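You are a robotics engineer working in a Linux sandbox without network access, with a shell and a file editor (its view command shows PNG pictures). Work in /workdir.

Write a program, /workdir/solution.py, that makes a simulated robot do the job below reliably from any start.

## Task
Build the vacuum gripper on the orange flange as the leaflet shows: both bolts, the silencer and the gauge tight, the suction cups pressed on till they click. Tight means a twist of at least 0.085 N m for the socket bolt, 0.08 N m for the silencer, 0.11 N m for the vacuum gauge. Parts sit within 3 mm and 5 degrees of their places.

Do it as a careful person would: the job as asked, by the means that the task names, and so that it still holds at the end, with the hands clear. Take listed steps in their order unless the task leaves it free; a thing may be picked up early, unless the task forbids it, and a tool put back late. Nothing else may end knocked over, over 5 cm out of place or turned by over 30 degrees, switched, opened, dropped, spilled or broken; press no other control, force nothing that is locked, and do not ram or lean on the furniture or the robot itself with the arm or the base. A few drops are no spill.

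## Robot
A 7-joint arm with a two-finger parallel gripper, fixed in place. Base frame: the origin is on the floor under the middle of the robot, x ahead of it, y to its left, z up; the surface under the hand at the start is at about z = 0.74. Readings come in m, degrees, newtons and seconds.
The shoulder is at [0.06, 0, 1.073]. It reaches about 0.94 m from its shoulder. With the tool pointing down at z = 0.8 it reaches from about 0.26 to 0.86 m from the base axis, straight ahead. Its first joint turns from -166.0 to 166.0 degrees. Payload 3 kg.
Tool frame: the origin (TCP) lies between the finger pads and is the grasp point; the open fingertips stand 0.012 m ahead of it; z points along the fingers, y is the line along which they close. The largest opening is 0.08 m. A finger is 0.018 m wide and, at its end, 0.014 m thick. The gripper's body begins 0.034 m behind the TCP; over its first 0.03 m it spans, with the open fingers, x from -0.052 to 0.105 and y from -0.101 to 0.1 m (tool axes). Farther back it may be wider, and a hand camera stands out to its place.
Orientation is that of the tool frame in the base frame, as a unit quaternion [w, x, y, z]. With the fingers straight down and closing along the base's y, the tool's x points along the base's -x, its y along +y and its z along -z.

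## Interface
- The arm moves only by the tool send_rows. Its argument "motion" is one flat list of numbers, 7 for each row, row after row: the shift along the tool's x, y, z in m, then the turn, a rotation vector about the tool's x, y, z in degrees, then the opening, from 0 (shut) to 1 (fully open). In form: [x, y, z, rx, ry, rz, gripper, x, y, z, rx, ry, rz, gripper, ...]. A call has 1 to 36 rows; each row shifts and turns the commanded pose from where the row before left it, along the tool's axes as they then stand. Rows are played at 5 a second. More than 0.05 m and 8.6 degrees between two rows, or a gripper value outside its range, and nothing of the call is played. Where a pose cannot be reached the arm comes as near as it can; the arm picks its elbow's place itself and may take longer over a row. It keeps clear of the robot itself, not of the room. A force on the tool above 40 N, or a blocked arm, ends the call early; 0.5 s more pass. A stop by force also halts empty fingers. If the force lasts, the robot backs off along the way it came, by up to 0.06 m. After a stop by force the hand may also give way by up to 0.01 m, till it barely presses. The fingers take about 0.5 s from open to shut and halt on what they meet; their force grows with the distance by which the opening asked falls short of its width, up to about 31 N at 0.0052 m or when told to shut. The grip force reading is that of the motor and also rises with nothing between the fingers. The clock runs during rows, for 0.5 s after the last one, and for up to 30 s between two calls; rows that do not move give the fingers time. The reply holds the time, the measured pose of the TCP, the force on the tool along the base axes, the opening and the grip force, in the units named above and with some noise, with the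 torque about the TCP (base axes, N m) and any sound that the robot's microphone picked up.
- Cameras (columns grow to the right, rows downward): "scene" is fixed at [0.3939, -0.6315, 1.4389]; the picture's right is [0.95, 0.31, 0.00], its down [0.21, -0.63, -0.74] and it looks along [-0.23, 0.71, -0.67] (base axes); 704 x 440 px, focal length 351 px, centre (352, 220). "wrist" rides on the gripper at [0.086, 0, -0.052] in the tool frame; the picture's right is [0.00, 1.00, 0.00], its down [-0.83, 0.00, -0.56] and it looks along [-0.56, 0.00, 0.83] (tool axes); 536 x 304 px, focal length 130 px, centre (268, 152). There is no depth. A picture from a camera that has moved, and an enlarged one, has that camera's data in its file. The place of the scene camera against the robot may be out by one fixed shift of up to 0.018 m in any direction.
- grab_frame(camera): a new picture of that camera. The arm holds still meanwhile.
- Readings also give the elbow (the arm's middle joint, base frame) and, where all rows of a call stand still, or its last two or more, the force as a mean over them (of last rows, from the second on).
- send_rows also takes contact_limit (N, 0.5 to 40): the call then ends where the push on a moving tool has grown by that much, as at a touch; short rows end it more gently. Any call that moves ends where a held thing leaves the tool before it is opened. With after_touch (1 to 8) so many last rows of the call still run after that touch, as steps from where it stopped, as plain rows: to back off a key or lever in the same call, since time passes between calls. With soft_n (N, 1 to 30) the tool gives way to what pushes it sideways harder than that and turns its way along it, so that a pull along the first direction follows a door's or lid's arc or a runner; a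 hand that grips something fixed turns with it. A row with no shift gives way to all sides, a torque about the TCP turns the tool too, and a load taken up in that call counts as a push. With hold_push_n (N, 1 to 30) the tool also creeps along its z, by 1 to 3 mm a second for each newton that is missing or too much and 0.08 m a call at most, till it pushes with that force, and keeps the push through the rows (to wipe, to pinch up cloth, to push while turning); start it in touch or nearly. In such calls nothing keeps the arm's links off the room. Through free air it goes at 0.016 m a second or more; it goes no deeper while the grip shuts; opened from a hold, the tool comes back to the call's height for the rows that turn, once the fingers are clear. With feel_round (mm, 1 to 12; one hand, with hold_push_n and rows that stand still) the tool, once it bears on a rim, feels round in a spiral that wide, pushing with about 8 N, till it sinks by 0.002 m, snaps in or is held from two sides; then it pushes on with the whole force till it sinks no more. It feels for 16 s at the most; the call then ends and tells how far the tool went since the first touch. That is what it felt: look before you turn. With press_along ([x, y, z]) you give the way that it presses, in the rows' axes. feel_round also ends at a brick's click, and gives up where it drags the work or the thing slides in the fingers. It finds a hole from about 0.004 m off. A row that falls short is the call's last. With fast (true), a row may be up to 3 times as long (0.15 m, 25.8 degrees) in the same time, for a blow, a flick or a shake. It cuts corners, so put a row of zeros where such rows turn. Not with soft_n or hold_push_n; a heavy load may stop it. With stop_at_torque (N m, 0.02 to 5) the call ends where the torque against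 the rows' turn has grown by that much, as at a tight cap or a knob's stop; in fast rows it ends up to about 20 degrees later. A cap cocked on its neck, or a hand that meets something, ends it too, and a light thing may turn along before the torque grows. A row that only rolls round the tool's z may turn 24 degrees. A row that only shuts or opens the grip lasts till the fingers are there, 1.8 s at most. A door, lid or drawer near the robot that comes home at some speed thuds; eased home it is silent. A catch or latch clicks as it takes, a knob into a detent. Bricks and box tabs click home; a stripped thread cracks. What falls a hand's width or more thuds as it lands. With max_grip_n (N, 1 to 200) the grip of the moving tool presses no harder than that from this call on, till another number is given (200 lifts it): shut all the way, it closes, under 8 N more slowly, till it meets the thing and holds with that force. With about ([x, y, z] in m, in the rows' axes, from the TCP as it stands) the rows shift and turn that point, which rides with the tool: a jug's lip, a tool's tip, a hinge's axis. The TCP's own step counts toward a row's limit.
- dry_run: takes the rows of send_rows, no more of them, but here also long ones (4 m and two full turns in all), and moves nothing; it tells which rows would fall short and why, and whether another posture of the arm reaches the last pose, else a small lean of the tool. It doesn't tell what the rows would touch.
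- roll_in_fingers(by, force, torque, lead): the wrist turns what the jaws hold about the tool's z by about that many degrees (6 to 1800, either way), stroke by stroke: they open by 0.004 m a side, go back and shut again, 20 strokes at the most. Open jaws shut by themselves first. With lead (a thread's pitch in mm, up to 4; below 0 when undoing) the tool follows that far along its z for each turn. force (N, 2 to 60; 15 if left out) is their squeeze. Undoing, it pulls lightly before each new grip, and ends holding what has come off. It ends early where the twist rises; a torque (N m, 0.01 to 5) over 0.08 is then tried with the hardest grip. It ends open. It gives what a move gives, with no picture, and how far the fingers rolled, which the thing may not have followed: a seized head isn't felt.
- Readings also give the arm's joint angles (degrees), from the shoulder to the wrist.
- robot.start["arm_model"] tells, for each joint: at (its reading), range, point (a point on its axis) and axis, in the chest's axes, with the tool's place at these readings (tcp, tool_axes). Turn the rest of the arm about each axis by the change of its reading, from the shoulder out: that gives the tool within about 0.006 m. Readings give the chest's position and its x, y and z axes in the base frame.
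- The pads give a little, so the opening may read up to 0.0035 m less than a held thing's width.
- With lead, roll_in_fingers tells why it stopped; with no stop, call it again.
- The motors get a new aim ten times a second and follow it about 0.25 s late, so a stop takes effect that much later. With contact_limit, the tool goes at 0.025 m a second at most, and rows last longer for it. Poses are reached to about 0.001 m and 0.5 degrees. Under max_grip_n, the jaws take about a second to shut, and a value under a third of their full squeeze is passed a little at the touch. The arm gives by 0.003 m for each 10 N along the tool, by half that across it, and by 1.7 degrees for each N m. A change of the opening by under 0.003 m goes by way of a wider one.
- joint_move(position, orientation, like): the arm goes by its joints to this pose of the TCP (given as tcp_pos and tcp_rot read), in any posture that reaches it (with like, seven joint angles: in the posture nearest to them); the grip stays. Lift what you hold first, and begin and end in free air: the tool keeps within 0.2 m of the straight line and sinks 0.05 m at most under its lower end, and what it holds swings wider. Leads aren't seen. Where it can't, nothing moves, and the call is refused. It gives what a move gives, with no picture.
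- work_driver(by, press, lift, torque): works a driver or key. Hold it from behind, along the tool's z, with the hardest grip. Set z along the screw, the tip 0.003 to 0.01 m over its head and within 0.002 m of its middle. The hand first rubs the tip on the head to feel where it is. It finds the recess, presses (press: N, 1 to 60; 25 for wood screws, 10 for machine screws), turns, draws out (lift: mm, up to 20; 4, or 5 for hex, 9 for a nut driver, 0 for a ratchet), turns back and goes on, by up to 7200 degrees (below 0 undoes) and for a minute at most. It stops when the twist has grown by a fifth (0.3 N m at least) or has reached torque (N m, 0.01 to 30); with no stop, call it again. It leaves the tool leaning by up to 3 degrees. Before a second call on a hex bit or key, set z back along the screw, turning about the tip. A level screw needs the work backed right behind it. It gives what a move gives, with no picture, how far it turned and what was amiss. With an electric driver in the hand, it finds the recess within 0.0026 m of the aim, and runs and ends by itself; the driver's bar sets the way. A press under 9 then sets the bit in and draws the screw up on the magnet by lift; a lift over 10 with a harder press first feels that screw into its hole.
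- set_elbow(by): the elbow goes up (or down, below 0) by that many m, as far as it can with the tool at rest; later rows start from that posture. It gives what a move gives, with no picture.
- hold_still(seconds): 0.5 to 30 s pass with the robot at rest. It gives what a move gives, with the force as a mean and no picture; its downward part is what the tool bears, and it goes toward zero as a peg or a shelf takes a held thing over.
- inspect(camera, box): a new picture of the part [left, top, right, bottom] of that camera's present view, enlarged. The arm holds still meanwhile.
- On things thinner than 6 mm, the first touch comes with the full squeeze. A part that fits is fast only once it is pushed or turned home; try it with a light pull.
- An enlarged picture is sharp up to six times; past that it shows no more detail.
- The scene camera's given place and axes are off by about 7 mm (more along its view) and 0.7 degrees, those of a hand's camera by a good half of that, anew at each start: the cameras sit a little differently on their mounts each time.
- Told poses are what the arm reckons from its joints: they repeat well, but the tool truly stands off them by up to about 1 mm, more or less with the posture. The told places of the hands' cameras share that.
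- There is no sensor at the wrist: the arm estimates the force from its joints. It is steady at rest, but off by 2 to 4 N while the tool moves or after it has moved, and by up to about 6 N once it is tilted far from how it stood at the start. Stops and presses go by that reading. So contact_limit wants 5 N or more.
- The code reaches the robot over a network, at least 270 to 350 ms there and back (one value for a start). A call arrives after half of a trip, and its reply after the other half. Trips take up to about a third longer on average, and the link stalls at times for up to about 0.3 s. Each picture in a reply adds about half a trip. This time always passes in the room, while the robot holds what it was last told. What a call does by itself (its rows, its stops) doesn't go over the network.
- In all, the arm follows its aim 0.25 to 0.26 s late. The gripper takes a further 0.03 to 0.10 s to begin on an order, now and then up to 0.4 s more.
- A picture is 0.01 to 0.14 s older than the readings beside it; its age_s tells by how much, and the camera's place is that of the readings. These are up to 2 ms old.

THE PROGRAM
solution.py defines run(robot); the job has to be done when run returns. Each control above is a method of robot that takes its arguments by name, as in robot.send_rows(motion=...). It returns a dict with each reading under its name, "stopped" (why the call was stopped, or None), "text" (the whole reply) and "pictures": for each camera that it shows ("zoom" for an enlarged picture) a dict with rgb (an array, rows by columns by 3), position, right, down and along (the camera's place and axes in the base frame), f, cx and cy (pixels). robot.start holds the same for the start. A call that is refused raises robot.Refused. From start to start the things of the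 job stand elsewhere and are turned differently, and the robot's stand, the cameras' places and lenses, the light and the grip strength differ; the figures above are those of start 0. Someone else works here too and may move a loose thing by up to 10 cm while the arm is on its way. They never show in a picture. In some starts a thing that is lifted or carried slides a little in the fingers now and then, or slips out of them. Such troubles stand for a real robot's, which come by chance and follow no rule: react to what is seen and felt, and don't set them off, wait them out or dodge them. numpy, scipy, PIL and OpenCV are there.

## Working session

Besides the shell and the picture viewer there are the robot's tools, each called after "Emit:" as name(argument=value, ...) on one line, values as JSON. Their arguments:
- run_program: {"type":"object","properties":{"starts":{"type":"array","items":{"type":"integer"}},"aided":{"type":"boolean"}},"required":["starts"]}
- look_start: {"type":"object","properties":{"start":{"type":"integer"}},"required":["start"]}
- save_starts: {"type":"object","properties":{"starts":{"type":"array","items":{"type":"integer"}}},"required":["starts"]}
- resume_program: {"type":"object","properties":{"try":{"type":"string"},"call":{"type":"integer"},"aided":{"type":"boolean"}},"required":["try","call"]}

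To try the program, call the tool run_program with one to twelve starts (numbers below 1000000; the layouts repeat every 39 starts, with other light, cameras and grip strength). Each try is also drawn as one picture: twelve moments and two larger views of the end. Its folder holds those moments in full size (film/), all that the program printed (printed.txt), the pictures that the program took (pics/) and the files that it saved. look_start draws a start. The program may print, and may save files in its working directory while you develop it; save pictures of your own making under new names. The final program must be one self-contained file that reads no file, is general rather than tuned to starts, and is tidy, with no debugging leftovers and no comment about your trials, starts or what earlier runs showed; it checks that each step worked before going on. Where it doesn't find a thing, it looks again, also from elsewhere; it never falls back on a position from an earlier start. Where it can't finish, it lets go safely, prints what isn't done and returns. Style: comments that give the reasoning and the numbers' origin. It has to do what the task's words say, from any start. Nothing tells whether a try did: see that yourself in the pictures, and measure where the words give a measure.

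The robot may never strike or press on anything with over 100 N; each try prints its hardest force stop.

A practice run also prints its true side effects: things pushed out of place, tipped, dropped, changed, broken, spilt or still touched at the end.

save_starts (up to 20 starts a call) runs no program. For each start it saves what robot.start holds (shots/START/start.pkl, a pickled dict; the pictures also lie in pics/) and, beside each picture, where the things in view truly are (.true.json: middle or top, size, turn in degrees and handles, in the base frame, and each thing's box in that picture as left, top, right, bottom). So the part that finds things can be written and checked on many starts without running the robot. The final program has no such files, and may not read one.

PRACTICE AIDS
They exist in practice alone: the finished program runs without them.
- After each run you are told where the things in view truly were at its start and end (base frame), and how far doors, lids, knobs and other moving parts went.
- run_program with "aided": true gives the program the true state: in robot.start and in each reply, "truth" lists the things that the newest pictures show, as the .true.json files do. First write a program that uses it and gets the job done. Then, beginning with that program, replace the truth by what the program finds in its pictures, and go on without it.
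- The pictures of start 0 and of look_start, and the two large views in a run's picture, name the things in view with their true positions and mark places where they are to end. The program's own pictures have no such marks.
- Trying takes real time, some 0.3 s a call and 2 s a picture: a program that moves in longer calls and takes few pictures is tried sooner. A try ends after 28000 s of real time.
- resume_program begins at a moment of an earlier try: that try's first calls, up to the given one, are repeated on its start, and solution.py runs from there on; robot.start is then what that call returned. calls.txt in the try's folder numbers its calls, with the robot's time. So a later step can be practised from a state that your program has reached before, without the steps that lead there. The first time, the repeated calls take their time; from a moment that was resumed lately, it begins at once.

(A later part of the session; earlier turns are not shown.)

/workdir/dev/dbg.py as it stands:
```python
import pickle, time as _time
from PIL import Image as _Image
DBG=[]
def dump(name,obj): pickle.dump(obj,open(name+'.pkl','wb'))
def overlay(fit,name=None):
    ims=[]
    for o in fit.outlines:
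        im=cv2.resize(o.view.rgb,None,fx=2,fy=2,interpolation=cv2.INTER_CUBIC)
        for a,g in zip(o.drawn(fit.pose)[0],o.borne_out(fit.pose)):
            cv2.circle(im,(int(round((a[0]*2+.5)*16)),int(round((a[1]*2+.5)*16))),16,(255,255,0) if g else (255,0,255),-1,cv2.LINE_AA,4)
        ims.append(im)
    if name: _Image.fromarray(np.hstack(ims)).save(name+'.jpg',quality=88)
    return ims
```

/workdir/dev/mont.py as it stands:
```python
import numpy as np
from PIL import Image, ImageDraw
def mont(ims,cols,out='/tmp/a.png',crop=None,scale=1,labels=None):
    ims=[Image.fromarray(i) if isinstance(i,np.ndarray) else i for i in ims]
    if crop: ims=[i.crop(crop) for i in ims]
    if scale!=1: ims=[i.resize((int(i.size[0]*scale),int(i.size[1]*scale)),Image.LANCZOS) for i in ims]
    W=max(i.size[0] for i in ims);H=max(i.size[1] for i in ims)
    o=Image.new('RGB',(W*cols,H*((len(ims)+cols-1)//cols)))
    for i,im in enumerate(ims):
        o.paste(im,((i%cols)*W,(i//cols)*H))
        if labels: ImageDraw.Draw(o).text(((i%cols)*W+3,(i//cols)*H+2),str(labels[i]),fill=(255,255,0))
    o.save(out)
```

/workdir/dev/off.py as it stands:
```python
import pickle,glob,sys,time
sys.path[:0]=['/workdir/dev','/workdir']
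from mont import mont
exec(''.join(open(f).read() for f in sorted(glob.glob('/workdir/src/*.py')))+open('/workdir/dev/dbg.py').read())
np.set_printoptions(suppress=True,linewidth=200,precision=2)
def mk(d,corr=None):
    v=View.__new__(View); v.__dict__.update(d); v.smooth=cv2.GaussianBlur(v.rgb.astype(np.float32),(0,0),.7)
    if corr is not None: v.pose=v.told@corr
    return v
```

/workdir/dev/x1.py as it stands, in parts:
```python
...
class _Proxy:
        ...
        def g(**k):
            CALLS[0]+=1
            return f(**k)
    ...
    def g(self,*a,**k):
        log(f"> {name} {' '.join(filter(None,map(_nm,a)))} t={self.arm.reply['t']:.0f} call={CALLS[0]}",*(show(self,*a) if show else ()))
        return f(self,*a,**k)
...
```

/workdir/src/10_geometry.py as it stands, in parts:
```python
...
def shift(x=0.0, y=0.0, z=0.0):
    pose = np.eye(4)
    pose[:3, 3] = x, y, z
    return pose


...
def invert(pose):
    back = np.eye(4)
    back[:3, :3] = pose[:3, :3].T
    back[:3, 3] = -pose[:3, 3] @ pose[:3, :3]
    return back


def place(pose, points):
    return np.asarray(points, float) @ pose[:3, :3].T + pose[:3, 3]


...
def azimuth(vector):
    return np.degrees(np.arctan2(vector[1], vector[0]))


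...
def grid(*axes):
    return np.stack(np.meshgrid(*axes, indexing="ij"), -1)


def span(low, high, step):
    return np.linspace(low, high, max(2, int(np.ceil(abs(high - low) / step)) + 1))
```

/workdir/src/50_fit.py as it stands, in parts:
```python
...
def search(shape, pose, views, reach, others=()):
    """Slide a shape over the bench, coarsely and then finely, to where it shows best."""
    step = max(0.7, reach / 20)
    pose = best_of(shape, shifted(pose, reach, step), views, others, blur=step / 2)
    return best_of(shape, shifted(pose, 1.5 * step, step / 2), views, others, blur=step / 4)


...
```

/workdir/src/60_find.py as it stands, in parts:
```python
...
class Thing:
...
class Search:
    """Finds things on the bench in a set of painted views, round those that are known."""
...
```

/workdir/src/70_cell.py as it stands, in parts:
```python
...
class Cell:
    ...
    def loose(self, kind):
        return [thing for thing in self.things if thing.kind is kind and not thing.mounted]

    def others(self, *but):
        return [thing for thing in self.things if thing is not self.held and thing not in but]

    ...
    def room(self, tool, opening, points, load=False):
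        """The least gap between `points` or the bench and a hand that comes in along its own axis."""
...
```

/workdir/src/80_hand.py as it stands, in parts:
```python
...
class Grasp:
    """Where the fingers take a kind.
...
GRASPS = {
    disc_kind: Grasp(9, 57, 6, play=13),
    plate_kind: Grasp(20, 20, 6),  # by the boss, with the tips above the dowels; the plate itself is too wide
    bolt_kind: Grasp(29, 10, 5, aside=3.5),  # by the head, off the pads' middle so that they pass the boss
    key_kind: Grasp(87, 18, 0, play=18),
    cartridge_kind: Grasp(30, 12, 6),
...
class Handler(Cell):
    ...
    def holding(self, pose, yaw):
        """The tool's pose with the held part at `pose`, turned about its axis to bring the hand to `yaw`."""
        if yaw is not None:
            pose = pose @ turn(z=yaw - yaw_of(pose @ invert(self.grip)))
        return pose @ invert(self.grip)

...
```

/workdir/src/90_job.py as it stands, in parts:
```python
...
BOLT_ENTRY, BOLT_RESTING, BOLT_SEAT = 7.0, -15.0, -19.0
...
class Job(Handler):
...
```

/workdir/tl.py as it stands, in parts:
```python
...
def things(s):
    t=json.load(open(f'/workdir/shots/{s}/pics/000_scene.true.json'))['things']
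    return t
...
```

```bash
cd /workdir && cat >> dev/off.py <<'E'
KINDS={k.name:k for k in list(globals().values()) if isinstance(k,Kind)}
def load(run,step):
    d=glob.glob(f'/workdir/runs/{run}*')[0]; S=pickle.load(open(f'{d}/state{step:02d}.pkl','rb'))
    class R: start={**pickle.load(open('/workdir/shots/0/start.pkl','rb')),**S['model']}
    c=Job(R); c.camera.correction=S['corr']; c.arm.aim=c.arm.pose=S['aim']; c.arm.opening=c.arm.width=S['opening']; c.__dict__.update(S['d'])
    for n,p,m,e in S['things']:
        t=Thing(KINDS[n],p,m); t.__dict__.update(e); c.things.append(t)
    c.flange=c.things[0]
    for k in('held','plate'): setattr(c,k,None if S[k] is None else c.things[S[k]])
    if S['grasp']: c.grasp=Grasp(0,0,0); c.grasp.__dict__.update(S['grasp'])
    if S['area'] is not None:
        c.search=Search.__new__(Search); c.search.ground=place(c.flange.pose, grid(span(-600, 700, 3.), span(-400, 450, 3.), [-50])[:, :, 0])
        sh=c.search.ground.shape[:2]; c.search.area=np.unpackbits(S['area'])[:sh[0]*sh[1]].reshape(sh)>0
    return c
E
cat > /tmp/t.py <<'E'
exec(open('/workdir/dev/off.py').read())
c=load('021_start0',4)
b=c.loose(bolt_kind)[0]; g=GRASPS[bolt_kind]
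c.held=b;c.grasp=g;c.grip=invert(g.tool(b.pose,0,0))@b.pose
for x in (19,-19):
  pose=c.plate.pose@shift(x,0,BOLT_RESTING)
  for rel in range(0,360,15):
    tool=c.holding(pose,azimuth(c.plate.pose[:,0])+rel)
    print(rel,[(t.kind.name[:7],round(c.room(tool,g.opening-2,t.skin),1)) for t in c.others() if c.room(tool,g.opening-2,t.skin)<8],end=' ')
  print()
E
python3 /tmp/t.py; grep -n "aside\|shift(" dev/g3.py | head -20; grep -n -i "bolt" dev/g*.py | head -20
```

```text
0 [('adapter', np.float64(7.0)), ('gripper', np.float64(0.0))] 15 [('flange', np.float64(4.1)), ('adapter', np.float64(7.0)), ('gripper', np.float64(0.0))] 30 [('flange', np.float64(1.0)), ('adapter', np.float64(7.0)), ('gripper', np.float64(0.0))] 45 [('flange', np.float64(0.0)), ('adapter', np.float64(7.0)), ('gripper', np.float64(0.0))] 60 [('flange', np.float64(0.0)), ('adapter', np.float64(7.0)), ('gripper', np.float64(0.0))] 75 [('flange', np.float64(0.0)), ('adapter', np.float64(7.0)), ('gripper', np.float64(0.0))] 90 [('flange', np.float64(3.0)), ('adapter', np.float64(7.0)), ('gripper', np.float64(0.0))] 105 [('flange', np.float64(5.6)), ('adapter', np.float64(7.0)), ('gripper', np.float64(0.0))] 120 [('flange', np.float64(0.8)), ('adapter', np.float64(7.0)), ('gripper', np.float64(0.0))] 135 [('flange', np.float64(1.5)), ('adapter', np.float64(7.0)), ('gripper', np.float64(0.0))] 150 [('flange', np.float64(0.5)), ('adapter', np.float64(7.0)), ('gripper', np.float64(0.0))] 165 [('flange', np.float64(0.0)), ('adapter', np.float64(7.0)), ('gripper', np.float64(0.0))] 180 [('flange', np.float64(2.5)), ('adapter', np.float64(7.0)), ('gripper', np.float64(0.0))] 195 [('flange', np.float64(0.0)), ('adapter', np.float64(7.0)), ('gripper', np.float64(0.0))] 210 [('flange', np.float64(0.0)), ('adapter',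 np.float64(7.0)), ('gripper', np.float64(0.0))] 225 [('flange', np.float64(0.0)), ('adapter', np.float64(7.0)), ('gripper', np.float64(0.0))] 240 [('flange', np.float64(0.0)), ('adapter', np.float64(7.0)), ('gripper', np.float64(0.0))] 255 [('flange', np.float64(4.3)), ('adapter', np.float64(7.0)), ('gripper', np.float64(0.0))] 270 [('flange', np.float64(4.3)), ('adapter', np.float64(7.0)), ('gripper', np.float64(0.0))] 285 [('flange', np.float64(0.0)), ('adapter', np.float64(7.0)), ('gripper', np.float64(0.0))] 300 [('flange', np.float64(0.8)), ('adapter', np.float64(7.0)), ('gripper', np.float64(0.0))] 315 [('flange', np.float64(1.5)), ('adapter', np.float64(7.0)), ('gripper', np.float64(0.0))] 330 [('flange', np.float64(1.5)), ('adapter', np.float64(7.0)), ('gripper', np.float64(0.0))] 345 [('flange', np.float64(5.5)), ('adapter', np.float64(7.0)), ('gripper', np.float64(0.0))] 
0 [('flange', np.float64(2.5)), ('adapter', np.float64(7.0)), ('gripper', np.float64(0.0))] 15 [('flange', np.float64(0.0)), ('adapter', np.float64(7.0)), ('gripper', np.float64(0.0))] 30 [('flange', np.float64(0.5)), ('adapter', np.float64(7.0)), ('gripper', np.float64(0.0))] 45 [('flange', np.float64(1.5)), ('adapter', np.float64(7.0)), ('gripper', np.float64(0.0))] 60 [('flange', np.float64(0.8)), ('adapter', np.float64(7.0)), ('gripper', np.float64(0.0))] 75 [('flange', np.float64(5.6)), ('adapter', np.float64(7.0)), ('gripper', np.float64(0.0))] 90 [('flange', np.float64(3.0)), ('adapter', np.float64(7.0)), ('gripper', np.float64(0.0))] 105 [('flange', np.float64(0.0)), ('adapter', np.float64(7.0)), ('gripper', np.float64(0.0))] 120 [('flange', np.float64(0.0)), ('adapter', np.float64(7.0)), ('gripper', np.float64(0.0))] 135 [('flange', np.float64(0.0)), ('adapter', np.float64(7.0)), ('gripper',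 np.float64(0.0))] 150 [('flange', np.float64(1.0)), ('adapter', np.float64(7.0)), ('gripper', np.float64(0.0))] 165 [('flange', np.float64(4.1)), ('adapter', np.float64(7.0)), ('gripper', np.float64(0.0))] 180 [('adapter', np.float64(7.0)), ('gripper', np.float64(0.0))] 195 [('flange', np.float64(5.5)), ('adapter', np.float64(7.0)), ('gripper', np.float64(0.0))] 210 [('flange', np.float64(1.5)), ('adapter', np.float64(7.0)), ('gripper', np.float64(0.0))] 225 [('flange', np.float64(1.5)), ('adapter', np.float64(7.0)), ('gripper', np.float64(0.0))] 240 [('flange', np.float64(0.8)), ('adapter', np.float64(7.0)), ('gripper', np.float64(0.0))] 255 [('flange', np.float64(0.0)), ('adapter', np.float64(7.0)), ('gripper', np.float64(0.0))] 270 [('flange', np.float64(4.3)), ('adapter', np.float64(7.0)), ('gripper', np.float64(0.0))] 285 [('flange', np.float64(4.3)), ('adapter', np.float64(7.0)), ('gripper', np.float64(0.0))] 300 [('flange', np.float64(0.0)), ('adapter', np.float64(7.0)), ('gripper', np.float64(0.0))] 315 [('flange', np.float64(0.0)), ('adapter', np.float64(7.0)), ('gripper', np.float64(0.0))] 330 [('flange', np.float64(0.0)), ('adapter', np.float64(7.0)), ('gripper', np.float64(0.0))] 345 [('flange', np.float64(0.0)), ('adapter', np.float64(7.0)), ('gripper', np.float64(0.0))] 
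dev/g3.py:21:go('socket bolt',lambda g:dict(rings=[(0,0,g.H,g.R),(0,0,g.h,g.R),(0,0,0,g.r)],sides=[(0,0,1,g.r,g.h,g.r),(0,0,g.h,g.R,g.H,g.R)],solids=[(0,0,0,g.r,g.h,g.r),(0,0,g.h,g.R,g.H,g.R)]),dict(x=343,y=554,yaw=0,H=32,h=26,R=5,r=3),fixed=['yaw'])
```

```bash
cd /workdir && cat dev/e3.py | head -60; grep -n "bolt" dev/e*.py | head
```

```text
def run(robot):
    p=robot.start['pictures']['scene']
    P=np.array([0.45,0.30,1.08]); los=P+[0,0,.05]-p['position']; los/=np.linalg.norm(los); print(p['position'],los)
    zz=np.array([0,0,-1.])-los*(-los[2]); zz/=np.linalg.norm(zz)
    for R in (np.stack([np.cross(los,zz),los,zz],1),np.stack([np.cross(-los,zz),-los,zz],1),np.stack([los,np.cross(zz,los),zz],1),np.stack([-los,np.cross(zz,-los),zz],1)):
        try: r0=robot.joint_move(position=P.tolist(),orientation=Rq(R))
        except robot.Refused as e: print(e); continue
        for c,hh in ((-.08,.15),(-.03,.075)):
            X=P+R[:,2]*c; u,v=proj(p,X); h=p['f']*hh/((X-p['position'])@p['along'])
            r=robot.inspect(camera='scene',box=[int(u-h),int(v-h),int(u+h),int(v+h)]); r.update({k:r0[k] for k in r0 if k not in r}); keep(r,'hand')
    robot.joint_move(position=[.45,.3,1.05],orientation=Rq(down(200)),like=[30,0,0,120,0,60,10])
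    F=np.array([0.4383,0.4592,0.79])
    for yaw in (225,160,290):
        r=look(robot,F,yaw,0.03,0.10); zoom(robot,r,F-[0,0,.02],0.06,'flange')
    X=np.array([.2484,.6907,.765]); 
    for yaw,back,up in ((225,0.07,0.075),(200,-0.03,0.065),(270,-0.06,0.065),(300,-0.01,0.065)):
        r=look(robot,X,yaw,back,up); zoom(robot,r,X,.02,'boss')
    for X,tag in (([.2484-.07,.6907-.024,.77],'stem'),([.2484-.045,.6907+.003,.77],'port'),([.342,.377,.753],'gauge'),([.428,.26,.753],'cup')):
        for yaw,back,up in ((270,-0.09,0.06),(230,-0.07,0.06)):
            r=look(robot,np.array(X),yaw,back,up); zoom(robot,r,X,.02,tag)
    robot.joint_move(position=[.45,.3,.95],orientation=Rq(down(200)))
    r=robot.joint_move(position=[.5,.42,.92],orientation=Rq(down(200)))
    R=down(200); cmd=np.array([.5,.42,.92])
    def go(d,n=1,**k):
        nonlocal cmd
        cmd=cmd+d; r=robot.send_rows(motion=[*(R.T@d/n),0,0,0,1]*n,**k)
        print(np.round(np.array(d)*1e3,2),k,'err',np.round((r['tcp_pos']-cmd)*1e3,1),r['wrist_force'],r['t'],r['stopped']); return r['tcp_pos']-cmd
    z=np.zeros(3)
    go(z);go(z,3)
    for i in range(3): go(z+[0,0,-.005])
    for i in range(3): go(z+[0,0,-.005],5)
    for i in range(3): go(z+[0,0,-.005],2,contact_limit=8)
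    for i in range(8): go(z+[.0002,0,0])
    for i in range(6): go(z+[0,.0003,-.001])
    go(z,5)
```

```bash
cd /workdir && grep -l -i bolt dev/*.py; ls runs | head -40; for r in 013 014 015 016 017; do ls runs/${r}*/ | head -8|tr '\n' ' '; echo; done; cat dev/r2.py | head -70
```

```text
dev/g3.py
dev/r1.py
dev/surv.py
003_start4
004_start4
005_start6
006_start2
007_start2
008_start4
008_start6
009_start1
009_start14
009_start17
009_start18
009_start20
009_start3
009_start31
009_start34
009_start38
009_start5
009_start7
009_start9
010_start0
011_start0
012_start0
013_start0
014_start0
015_start0
016_start0
017_start0
018_start0
019_start0
020_start0
021_start0
021_start2
021_start4
021_start8
calls.txt film film.png pics printed.txt solution.py 
calls.txt film film.png log.txt o001_first_look.jpg o002_pick.jpg o003_check_grip.jpg o004_check_grip.jpg 
calls.txt film film.png log.txt o001_first_look.jpg pics printed.txt solution.py 
b-19.0.jpg b19.0.jpg calls.txt film film.png log.txt o001_first_look.jpg o002_pick.jpg 
calls.txt film film.png log.txt o001_first_look.jpg o002_pick.jpg o003_check_grip.jpg o004_check_grip.jpg 
def run(robot):
    c=restore(robot,BLOB); arm=c.arm
    P=[t for t in c.things if t.kind is plate_kind][0]
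    for t in c.things:
        if t.kind is silencer_kind: t.pose=P.pose@shift(z=19.5)
        if t.kind is gauge_kind: t.pose=P.pose@shift(45,0,32.6)
    def where(t): log(t.kind.name,(invert(P.pose)@snap(c,t,(.3,.3,5,0,0,0)).pose)[:3,3])
    for t,(x,y) in zip(c.loose(cup_kind)[:2],STEM_PLACES):
        c.pick(t); log('grip',arm.width,c.grip[:3,3])
        T=c.bring(P,shift(x,y,39.6),7,39)
        for f in (8,14,20,28):
            log('left',arm.lower(raised(T,-8),f,speed=6))
            c.check_grip(); log('cup',(invert(P.pose)@arm.pose@c.grip)[:3,3])
        c.let_go(39).mounted=True; arm.go(raised(arm.aim,50),speed=60); where(t)
    store(c)
```

```bash
cd /workdir && sed -n '/^def run(robot)/,$p' runs/016_start0/solution.py | tail -45 | cut -c1-220; grep -n "bolt_kind" runs/016_start0/solution.py | cut -c1-200
```

```text
def run(robot):
    c=restore(robot,BLOB); arm=c.arm
    P=[t for t in c.things if t.kind is plate_kind][0]
    k=c.loose(key_kind)[0]; home=k.pose.copy()
    c.pick(k); arm.go(raised(arm.aim,20)); c.check_grip(); log('width',arm.width,c.grip[:3,3],rotation_of(c.grip))
    key_kind.spin=0
    for x,y in BOLT_PLACES:
        T=c.bring(P,shift(x,y,17),3,18)
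        for i in range(3):
            r=arm.call('work_driver',by=3600,press=10,lift=5,torque=0.2); arm.aim=arm.pose.copy()
            log('tip in plate',place(invert(P.pose)@arm.pose@c.grip,(0,0,0)),tilt_of(arm.pose))
            break
        arm.go(raised(arm.aim,40),speed=40)
        shot(c,f'b{x}',P.body)
    store(c)
787:bolt_kind = Kind("socket bolt", BOLT, [(BLACK, hoops(*[(1.2, z) for z in span(2, 24, 4)], (3.2, 27), (3.2, 31)))], BLACK, (0, 180, 86))
791:             (gauge_kind, 1), (silencer_kind, 1), (cartridge_kind, 1), (bolt_kind, 2))
1029:    bolt_kind: Grasp(10, 20, 34, aside=3.5),  # by the head, off the pads' middle so that they pass the boss
```

```bash
cd /workdir && sed -n '/^def run(robot)/,$p' runs/013_start0/solution.py | tail -25 | cut -c1-220; sed -n '/^class Grasp/,/^}/p' runs/013_start0/solution.py; cat runs/013_start0/printed.txt | tail -40 | cut -c1-200
```

```text
def run(robot):
    c=restore(robot,BLOB); arm=c.arm
    F=c.flange.pose; az=azimuth(F[:3,3]-arm.shoulder); R=turn(z=az)[:3,:3]
    def e(tag,goal=None):
        goal=arm.aim if goal is None else goal
        print(f'{tag:12s}',((arm.pose[:3,3]-goal[:3,3])@R).round(2),(rotation_of(arm.pose@invert(goal))@R).round(2),arm.force)
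    def at(r,t,z): return hand_pose(F[:3,3]+R@[r,t,z],az+180+45)
    for t0 in (150,-150):
        arm.go(at(0,t0,200)); arm.go(at(0,0,200),speed=200); e('arrive')
        for k in range(3): arm.call('hold_still',seconds=.5); e('hold')
        arm.go(at(0,0,170),speed=60); e('down30')
        arm.call('hold_still',seconds=2); e('hold2')
        arm.go(at(0,0,160),speed=10); e('down10slow')
        arm.play(arm.line(at(0,0,150),10),contact_limit=7); e('down10lim')
        arm.call('hold_still',seconds=1); e('hold1')
    g=at(0,0,150)
    for t in (.3,.6,1,1.5,2,1.5,1,.5,0,-.5,-1): arm.play([at(0,t,150)]); e(f't{t}',g)
    for t in (.3,.6,1,1.5,2,1.5,1,.5,0,-.5,-1): arm.play([at(t,0,150)]); e(f'r{t}',g)
arrive       [ 0.    1.28 -0.19] [-0.34  0.02  0.24] [ 1.14 -0.81  0.02]
hold         [ 0.    1.28 -0.19] [-0.34  0.02  0.24] [ 1.62 -0.88 -0.24]
hold         [ 0.    1.28 -0.19] [-0.34  0.02  0.24] [ 1.87 -0.9  -0.13]
hold         [ 0.    1.28 -0.19] [-0.34  0.02  0.24] [ 1.84 -1.34  0.05]
down30       [ 0.26  0.97 -0.39] [-0.34  0.02  0.24] [ 0.4 -1.6  0.9]
hold2        [ 0.12  0.98 -0.39] [-0.34  0.02  0.24] [-0.23 -1.02  0.98]
down10slow   [ 0.17  0.76 -0.29] [-0.22  0.13  0.24] [2.  0.8 1.1]
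down10lim    [ 0.25  0.83 -0.39] [-0.22  0.13  0.24] [-1.6  0.9  0.9]
hold1        [ 0.31  0.75 -0.39] [-0.34  0.02  0.24] [-1.65  0.8   1.24]
arrive       [ 0.23  0.69 -0.29] [-0.46  0.02  0.15] [ 1.  -0.3 -1. ]
hold         [ 0.3   0.61 -0.29] [-0.23  0.01  0.31] [ 0.13 -0.1  -0.1 ]
hold         [ 0.3   0.61 -0.29] [-0.23  0.01  0.31] [-0.44  0.19 -0.21]
hold         [ 0.3   0.61 -0.29] [-0.23  0.01  0.31] [-0.5   0.11 -0.41]
down30       [ 0.22  1.33 -0.49] [-0.23  0.01  0.31] [0.6 1.2 1.1]
hold2        [ 0.21  1.19 -0.39] [-0.23  0.01  0.31] [0.29 0.74 2.38]
down10slow   [-0.02  0.99 -0.99] [-0.23  0.01  0.31] [ 0.6  1.5 -1.3]
down10lim    [ 0.03  0.78 -0.89] [-0.23  0.01  0.31] [-0.3 -0.9  2.2]
hold1        [ 0.17  0.76 -0.59] [-0.23  0.01  0.31] [-0.08 -0.4   1.83]
t0.3         [ 0.17  0.76 -0.59] [-0.23  0.01  0.31] [-0.1 -1.3  1.2]
t0.6         [ 0.17  0.76 -0.59] [-0.23  0.01  0.31] [-0.1 -0.9  1.6]
t1           [ 0.75  1.63 -0.49] [-0.23  0.01  0.31] [0.7 0.4 0.6]
t1.5         [ 0.67  1.57 -0.49] [-0.23  0.01  0.31] [0.5 0.  0.4]
t2           [ 0.18  3.11 -0.49] [-0.23  0.01  0.31] [-0.4  0.2  0.4]
t1.5         [-0.29  1.94 -0.59] [-0.23  0.01  0.31] [-0.7 -0.2 -0.1]
t1           [ 0.66  1.43 -0.49] [-0.23  0.01  0.31] [ 0.  -0.1 -0.3]
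t0.5         [ 0.59  1.5  -0.39] [-0.23  0.01  0.31] [ 0.4  0.3 -0.8]
t0           [ 0.    0.5  -0.49] [-0.23  0.01  0.31] [-0.1  0.9 -1.4]
t-0.5        [ 0.    0.5  -0.49] [-0.23  0.01  0.31] [-0.1  0.5 -1. ]
t-1          [ 0.44 -0.83 -0.79] [-0.23  0.01  0.31] [ 0.6  0.7 -2.3]
r0.3         [ 0.74  0.07 -0.69] [-0.23  0.01  0.31] [ 0.  -0.5 -2.1]
r0.6         [ 0.74  0.07 -0.69] [-0.23  0.01  0.31] [ 0.   0.  -1.8]
r1           [ 0.74  0.07 -0.69] [-0.23  0.01  0.31] [-0.3 -0.2 -2. ]
r1.5         [ 2.23 -0.   -0.19] [-0.23  0.01  0.31] [ 0.3 -1.2 -0.4]
r2           [ 2.15 -0.06 -0.09] [-0.23  0.01  0.31] [ 0.6 -0.5  0.2]
r1.5         [ 2.15 -0.06 -0.09] [-0.23  0.01  0.31] [ 0.3 -0.1 -0.2]
r1           [ 2.15 -0.06 -0.09] [-0.23  0.01  0.31] [ 0.5 -0.3 -0.1]
r0.5         [ 1.09  0.75 -0.19] [-0.23  0.01  0.31] [ 0.2  0.  -0.3]
r0           [ 0.72 -0.21 -0.09] [-0.23  0.01  0.31] [-1.7  0.1 -0.5]
r-0.5        [-0.36  0.46 -0.19] [-0.23  0.01  0.31] [-1.5 -0.1 -0.3]
r-1          [-0.29  0.38 -0.29] [-0.23  0.01  0.31] [-1.2  0.1 -0.8]
```

```bash
cd /workdir && sed -n '/^def run(robot)/,$p' runs/014_start0/solution.py | tail -16 | cut -c1-220; sed -n '/^class Grasp/,/^}/p' runs/014_start0/solution.py; grep -v "^ o" runs/014_start0/log.txt | cut -c1-200 | head -30
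```

```text
def run(robot):
    c=restore(robot,BLOB); arm=c.arm
    P=[t for t in c.things if t.kind is plate_kind][0]
    for b,(x,y) in zip(c.loose(bolt_kind),BOLT_PLACES):
        c.pick(b); log('width',arm.width,c.grip[:3,3])
        T=c.bring(P,shift(x,y,-14),20,18)
        log('left',arm.lower(raised(T,-3),8))
        c.let_go(18).mounted=True
        arm.go(raised(arm.aim,50),speed=60)
        log('bolt in plate',(invert(P.pose)@snap(c,b).pose)[:3,3])
    store(c)
class Grasp:
    """Where the fingers take a kind: its width there, the opening on the way, and the TCP in its frame."""

    def __init__(self, width, opening, height, aside=0.0):
        self.width, self.opening, self.height, self.aside = width, opening, height, aside

    def tool(self, pose, yaw, lean):
        return hand_pose(place(pose, (0, 0, self.height)), yaw, lean) @ shift(x=self.aside)


# The fingertips stand 12 mm ahead of the TCP.
GRASPS = {
    disc_kind: Grasp(57, 70, 15),
    plate_kind: Grasp(20, 32, 25),  # by the boss, with the tips above the dowels; it is too wide for the fingers
    bolt_kind: Grasp(10, 20, 34, aside=3.5),  # by the head, off the pads' middle so that they pass the boss
    key_kind: Grasp(18, 36, 87),
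    cartridge_kind: Grasp(12, 22, 39),
    silencer_kind: Grasp(26, 36, 24),
    gauge_kind: Grasp(29, 39, 28),
    cup_kind: Grasp(30, 40, 23),
}
  t=113.7 send_rows {} {"joints allow a turn about the tool's z of"}
     tcp_pos: [0.5061, 0.5434, 0.8348]; wrist_force: [0.6, -0.1, -0.7]; moment: [-0.11, -0.12, 0.0]; width: 0.0198; grasp_force: 0.2; joints allow a turn about the tool's z of: [300.0, -80.0]
  t=115.7 send_rows {} {"joints allow a turn about the tool's z of"}
     tcp_pos: [0.506, 0.5437, 0.7957]; wrist_force: [-0.2, -0.2, 0.8]; moment: [-0.02, -0.03, 0.11]; width: 0.0198; grasp_force: 0.0; joints allow a turn about the tool's z of: [300.0, -80.0]
  t=117.7 send_rows {} {"joints allow a turn about the tool's z of"}
     tcp_pos: [0.5061, 0.5424, 0.7738]; wrist_force: [0.7, 1.3, -0.3]; moment: [-0.36, 0.0, -0.03]; width: 0.0198; grasp_force: 0.1; joints allow a turn about the tool's z of: [300.0, -80.0]
  home_in [ 0.06 -0.43  0.25] bias [ 0.04 -0.87 -0.  ] 2.0s
  t=119.6 send_rows {'max_grip_n': 200} {"joints allow a turn about the tool's z of"}
     tcp_pos: [0.5061, 0.5423, 0.7741]; wrist_force: [-0.2, 0.7, -0.6]; mean force: [-0.15, 1.02, -0.71]; moment: [-0.26, -0.1, -0.05]; width: 0.0088; grasp_force: 31.1; joints allow a turn about the 
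  t=121.0 send_rows {} {"joints allow a turn about the tool's z of"}
     tcp_pos: [0.5063, 0.5426, 0.804]; wrist_force: [2.5, 0.3, -0.9]; moment: [-0.12, 0.26, -0.11]; width: 0.0088; grasp_force: 30.3; joints allow a turn about the tool's z of: [300.0, -80.0]
width 8.8 [-4.48 -0.54 34.02]
  t=125.6 send_rows {} {"joints allow a turn about the tool's z of"}
     tcp_pos: [0.4537, 0.4435, 0.899]; wrist_force: [-0.8, 1.7, -0.9]; moment: [-0.24, -0.09, -0.07]; width: 0.0088; grasp_force: 31.7; joints allow a turn about the tool's z of: [190.0, -180.0]
  t=128.2 send_rows {} {"joints allow a turn about the tool's z of"}
     tcp_pos: [0.4532, 0.4434, 0.8584]; wrist_force: [0.1, 0.6, -1.7]; moment: [-0.17, -0.12, 0.0]; width: 0.0088; grasp_force: 30.8; joints allow a turn about the tool's z of: [220.0, -180.0]
  t=130.7 send_rows {} {"joints allow a turn about the tool's z of"}
     tcp_pos: [0.4545, 0.4425, 0.848]; wrist_force: [-0.3, -0.1, 1.5]; moment: [-0.08, -0.15, 0.01]; width: 0.0088; grasp_force: 31.0; joints allow a turn about the tool's z of: [220.0, -180.0]
  t=131.9 send_rows {} {"joints allow a turn about the tool's z of"}
     tcp_pos: [0.4532, 0.4425, 0.8556]; wrist_force: [-1.3, 0.0, 0.1]; moment: [-0.14, -0.24, -0.1]; width: 0.0088; grasp_force: 30.7; joints allow a turn about the tool's z of: [220.0, -180.0]
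  t=133.1 send_rows {} {"joints allow a turn about the tool's z of"}
     tcp_pos: [0.4532, 0.442, 0.8485]; wrist_force: [-0.2, 0.6, 1.5]; moment: [-0.14, -0.1, -0.02]; width: 0.0088; grasp_force: 30.9; joints allow a turn about the tool's z of: [220.0, -180.0]
  t=134.1 send_rows {} {"joints allow a turn about the tool's z of"}
     tcp_pos: [0.4536, 0.4433, 0.8557]; wrist_force: [0.4, -0.8, 0.9]; moment: [-0.13, -0.07, -0.07]; width: 0.0088; grasp_force: 31.2; joints allow a turn about the tool's z of: [220.0, -180.0]
  t=135.3 send_rows {} {"joints allow a turn about the tool's z of"}
     tcp_pos: [0.4533, 0.4429, 0.8477]; wrist_force: [-0.2, -0.5, 0.4]; moment: [-0.11, -0.16, -0.02]; width: 0.0088; grasp_force: 31.2; joints allow a turn about the tool's z of: [220.0, -180.0]
  home_in [-0.17  0.38 -0.48] bias [-0.32 -0.3  -0.15] 7.1s
  t=138.5 send_rows {'contact_limit': 8} {'stopped in row 11', "joints allow a turn about the tool's z of"}
     tcp_pos: [0.4539, 0.4426, 0.8233]; wrist_force: [-0.2, 1.3, 0.3]; moment: [-0.3, -0.14, -0.01]; width: 0.0088; grasp_force: 31.2; joints allow a turn about the tool's z of: [220.0, -180.0]; stopp
left 1.1341712225455467
```

```bash
cd /workdir && tail -32 runs/021_start0/log.txt | cut -c1-700 | head -14; echo; grep -A3 -B3 "STOP.*40\|a force\|force on the tool \(above\|rose\|pass\)" runs/021_start2/log.txt | cut -c1-400 | head -30; grep -h "STOP" runs/021_start*/log.txt | sed 's/.*STOP:stopped in row [0-9]*//' | sort | uniq -c
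```

```text
     suction cup [374. 295. 753.] tilt 0 0.97
     vacuum gauge [485. 598. 754.] tilt 0 0.75
     silencer [652. 284. 754.] tilt 0 1.21
     ejector cartridge [407. 360. 758.] tilt 0 1.10
     socket bolt [240. 570. 745.] tilt 86 0.61
     socket bolt [643.  90. 744.] tilt 86 0.60
> pick socket bolt t=643 call=460 [240. 570. 745.] tilt 86 yaw -108 lean 45 depth 9
  t=654.1 send_rows {} 
     tcp_pos: [0.2737, 0.5945, 1.0193]; wrist_force: [-3.4, -0.9, -0.4]; moment: [-0.32, -0.43, 0.08]; width: 0.0198; grasp_force: 0.1; out of reach, approached as far as the arm can: row 9 (row 9: the arm is stretched; short by 0.025 m and 5.0 degrees)
!! TROUBLE the arm did not get where it was sent (it fell short) ['mount', 'fetch', 'pick', 'travel']
> recover  t=655 call=462
  t=658.6 send_rows {} 
     tcp_pos: [0.2729, 0.5924, 1.0328]; wrist_force: [-1.8, -0.8, 0.2]; moment: [-0.21, -0.42, 0.12]; width: 0.0198; grasp_force: 0.1; out of reach, approached as far as the arm can: row 3 (row 3: the arm is stretched; short by 0.007 m and 0.0 degrees)
!! TROUBLE the arm did not get where it was sent (it fell short) ['run', 'work', 'attempt', 'recover']

  t=1437.8 send_rows {'contact_limit': 6} 
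     tcp_pos: [0.2422, 0.6614, 0.7527]; wrist_force: [0.1, -0.1, 4.8]; moment: [-0.08, -0.08, -0.2]; width: 0.0089; grasp_force: 21.7
> let_go  t=1438 call=1030
  t=1438.9 send_rows {} STOP:stopped in row 1: the force on the tool passed its limit at 
     tcp_pos: [0.2425, 0.6611, 0.752]; wrist_force: [0.8, -0.8, 1.8]; mean force: [0.19, -0.43, 5.53]; moment: [0.17, -0.14, -0.17]; width: 0.0228; grasp_force: 0.0; stops so far: 1, the hardest at 40 N
  t=1441.2 send_rows {} 
     tcp_pos: [0.2424, 0.6607, 0.806]; wrist_force: [-0.4, 0.2, -0.8]; moment: [0.19, -0.21, -0.28]; width: 0.0178; grasp_force: 0.0; stops so far: 1, the hardest at 40 N
     46 : the force on the tool changed by as much a
      1 : the force on the tool passed its limit at 
```

```bash
cd /workdir && for s in 2 8; do grep -v "^ o\|^     \|home_in" runs/021_start$s/log.txt | cut -c1-150 | grep -v "let_go\|contact_limit" | head -75; echo; done
```

```text
==== 0 finding the flange t=0 call=0
==== 1 looking over the bench t=22 call=14
> survey t=22
==== 2 the adapter disc t=44 call=34
> pick adapter disc t=44 call=34 [267. 447. 747.] tilt 0 yaw -75 lean 0 depth 6
> bring flange t=67 call=44
  height adapter disc [-0.11  0.97] want 0.0
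==== 3 the gripper plate t=87 call=58
> pick suction cup t=87 call=58 [480. 393. 753.] tilt 0 yaw -57 lean 0 depth -2
> put_down  t=106 call=70
> pick silencer t=118 call=75 [522. 435. 753.] tilt 0 yaw -67 lean 0 depth 6
> put_down  t=136 call=87
> pick gripper plate t=150 call=93 [249. 691. 763.] tilt 0 yaw -65 lean 0 depth 6
> bring flange t=177 call=112
  height gripper plate [14.03  0.76] want 14.0
==== 4 putting in bolt 1 t=196 call=124
> pick socket bolt t=196 call=124 [536. 179. 756.] tilt 0 yaw -119 lean 0 depth 5
> put_down  t=213 call=134
> pick socket bolt t=230 call=142 [110. 600. 756.] tilt 0 yaw -55 lean 0 depth 5
> put_down  t=256 call=163
> pick socket bolt t=270 call=170 [109. 599. 756.] tilt 1 yaw -55 lean 0 depth 5
> put_down  t=284 call=182
> pick socket bolt t=295 call=187 [113. 601. 756.] tilt 1 yaw -55 lean 0 depth 5
> put_down  t=307 call=197
> pick socket bolt t=318 call=202 [112. 601. 756.] tilt 1 yaw -55 lean 0 depth 5
!! TROUBLE something on the bench has been moved ['set_bolt', 'mount', 'fetch', 'pick']
> recover  t=320 call=204
> survey t=326
> pick socket bolt t=343 call=227 [343. 553. 756.] tilt 0 yaw 163 lean 0 depth 5
> put_down  t=366 call=239
> pick socket bolt t=378 call=244 [240. 653. 756.] tilt 1 yaw -65 lean 0 depth 5
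> put_down  t=392 call=256
> pick socket bolt t=403 call=261 [240. 652. 756.] tilt 0 yaw -65 lean 0 depth 5
> put_down  t=415 call=271
> pick socket bolt t=426 call=276 [240. 653. 756.] tilt 0 yaw -65 lean 0 depth 5
!! TROUBLE the socket bolt is not where it was seen ['mount', 'fetch', 'pick', 'first_look']
> recover  t=428 call=279
> survey t=435
> pick socket bolt t=451 call=302 [ 97. 600. 745.] tilt 86 yaw 1 lean 0 depth 9
> put_down  t=474 call=312
> survey t=485
> pick socket bolt t=502 call=337 [249. 665. 744.] tilt 86 yaw 227 lean 0 depth 9
> put_down  t=529 call=353
> survey t=539
> pick socket bolt t=556 call=378 [239. 647. 744.] tilt 86 yaw 254 lean 0 depth 9
> put_down  t=577 call=388
> survey t=586
> pick socket bolt t=604 call=414 [240. 648. 744.] tilt 86 yaw 254 lean 0 depth 9
> put_down  t=628 call=426
> survey t=638
> pick socket bolt t=655 call=451 [240. 648. 744.] tilt 86 yaw 254 lean 0 depth 9
> put_down  t=680 call=463
> survey t=690
> pick socket bolt t=706 call=488 [240. 649. 744.] tilt 86 yaw 256 lean 0 depth 9
> put_down  t=731 call=502
> survey t=741
> pick socket bolt t=757 call=527 [239. 647. 744.] tilt 86 yaw 255 lean 0 depth 9
> put_down  t=778 call=537
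> survey t=787
!! TROUBLE no way was found to hold the socket bolt upright ['attempt', 'set_bolt', 'mount', 'fetch']
> recover  t=806 call=563
> survey t=821
> pick socket bolt t=836 call=586 [110. 598. 744.] tilt 86 yaw 269 lean 0 depth 9
> put_down  t=857 call=596
> survey t=867
> pick socket bolt t=883 call=621 [240. 648. 744.] tilt 86 yaw 255 lean 0 depth 9
> put_down  t=909 call=635
> survey t=918
> pick socket bolt t=935 call=660 [239. 651. 744.] tilt 86 yaw 254 lean 0 depth 9
> put_down  t=957 call=670
> survey t=966
> pick socket bolt t=984 call=696 [239. 648. 744.] tilt 86 yaw 256 lean 0 depth 9
> put_down  t=1004 call=706
> survey t=1014
> pick socket bolt t=1033 call=733 [112. 599. 743.] tilt 86 yaw 267 lean 0 depth 9

==== 0 finding the flange t=0 call=0
==== 1 looking over the bench t=22 call=14
> survey t=22
==== 2 the adapter disc t=45 call=34
> pick adapter disc t=45 call=34 [156. 510. 747.] tilt 0 yaw -61 lean 0 depth 6
> bring flange t=71 call=46
  height adapter disc [-0.59  0.88] want 0.0
==== 3 the gripper plate t=99 call=66
> pick gripper plate t=99 call=66 [ 83. 640. 764.] tilt 0 yaw -52 lean 0 depth 6
> bring flange t=117 call=78
  height gripper plate [13.94  0.83] want 14.0
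==== 4 putting in bolt 1 t=139 call=94
> pick socket bolt t=139 call=94 [203. 362. 757.] tilt 0 yaw -71 lean 0 depth 5
> put_down  t=155 call=106
> pick socket bolt t=167 call=111 [120. 598. 756.] tilt 1 yaw -56 lean 0 depth 5
> put_down  t=182 call=123
> pick socket bolt t=193 call=128 [120. 598. 756.] tilt 1 yaw -56 lean 0 depth 5
!! TROUBLE the socket bolt is not where it was seen ['mount', 'fetch', 'pick', 'first_look']
> recover  t=195 call=131
> survey t=202
> pick socket bolt t=220 call=155 [499. 344. 756.] tilt 0 yaw -102 lean 0 depth 5
> put_down  t=248 call=170
> pick socket bolt t=264 call=178 [605. 193. 756.] tilt 1 yaw -120 lean 0 depth 5
> put_down  t=286 call=196
> pick socket bolt t=301 call=204 [604. 193. 756.] tilt 0 yaw -120 lean 0 depth 5
> put_down  t=324 call=222
> pick socket bolt t=339 call=230 [603. 193. 756.] tilt 0 yaw -120 lean 0 depth 5
> put_down  t=362 call=248
> pick socket bolt t=376 call=256 [604. 193. 757.] tilt 1 yaw -121 lean 0 depth 5
> put_down  t=399 call=274
> pick socket bolt t=414 call=282 [604. 193. 757.] tilt 2 yaw -121 lean 0 depth 5
> put_down  t=436 call=300
> pick socket bolt t=452 call=308 [603. 192. 757.] tilt 0 yaw -120 lean 0 depth 5
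> recover  t=471 call=323
> survey t=476
> pick socket bolt t=495 call=346 [602. 192. 756.] tilt 0 yaw -121 lean 0 depth 5
> put_down  t=518 call=358
> pick socket bolt t=529 call=363 [604. 191. 756.] tilt 1 yaw -121 lean 0 depth 5
> put_down  t=543 call=375
> pick socket bolt t=554 call=380 [604. 193. 756.] tilt 0 yaw -120 lean 0 depth 5
> put_down  t=566 call=390
> pick socket bolt t=577 call=395 [603. 191. 755.] tilt 1 yaw -121 lean 0 depth 5
> put_down  t=591 call=407
> pick socket bolt t=602 call=412 [604. 192. 756.] tilt 0 yaw -121 lean 0 depth 5
> put_down  t=616 call=424
> pick socket bolt t=627 call=429 [604. 191. 755.] tilt 1 yaw -121 lean 0 depth 5
> put_down  t=639 call=439
> pick socket bolt t=650 call=444 [603. 192. 756.] tilt 2 yaw -121 lean 0 depth 5
> put_down  t=662 call=454
!! TROUBLE no way was found to hold the socket bolt upright ['attempt', 'set_bolt', 'mount', 'fetch']
> recover  t=672 call=459
> survey t=678
> pick socket bolt t=702 call=485 [604. 191. 756.] tilt 0 yaw -121 lean 0 depth 5
> put_down  t=725 call=495
> pick socket bolt t=736 call=500 [605. 192. 755.] tilt 0 yaw -121 lean 0 depth 5
> put_down  t=748 call=510
> pick socket bolt t=759 call=515 [604. 191. 756.] tilt 0 yaw -121 lean 0 depth 5
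> put_down  t=770 call=525
> pick socket bolt t=781 call=530 [603. 192. 756.] tilt 0 yaw -121 lean 0 depth 5
> put_down  t=795 call=542
> pick socket bolt t=806 call=547 [604. 192. 756.] tilt 1 yaw -121 lean 0 depth 5
> put_down  t=818 call=557
> pick socket bolt t=829 call=562 [604. 192. 756.] tilt 0 yaw -121 lean 0 depth 5
> put_down  t=841 call=572
> pick socket bolt t=852 call=577 [604. 192. 756.] tilt 2 yaw -121 lean 0 depth 5
> put_down  t=868 call=591
!! TROUBLE no way was found to hold the socket bolt upright ['attempt', 'set_bolt', 'mount', 'fetch']
> recover  t=879 call=596
> survey t=885
> pick socket bolt t=906 call=621 [118. 597. 755.] tilt 0 yaw -55 lean 0 depth 5
!! TROUBLE the socket bolt is not where it was seen ['mount', 'fetch', 'pick', 'first_look']
END t= 921.5
```

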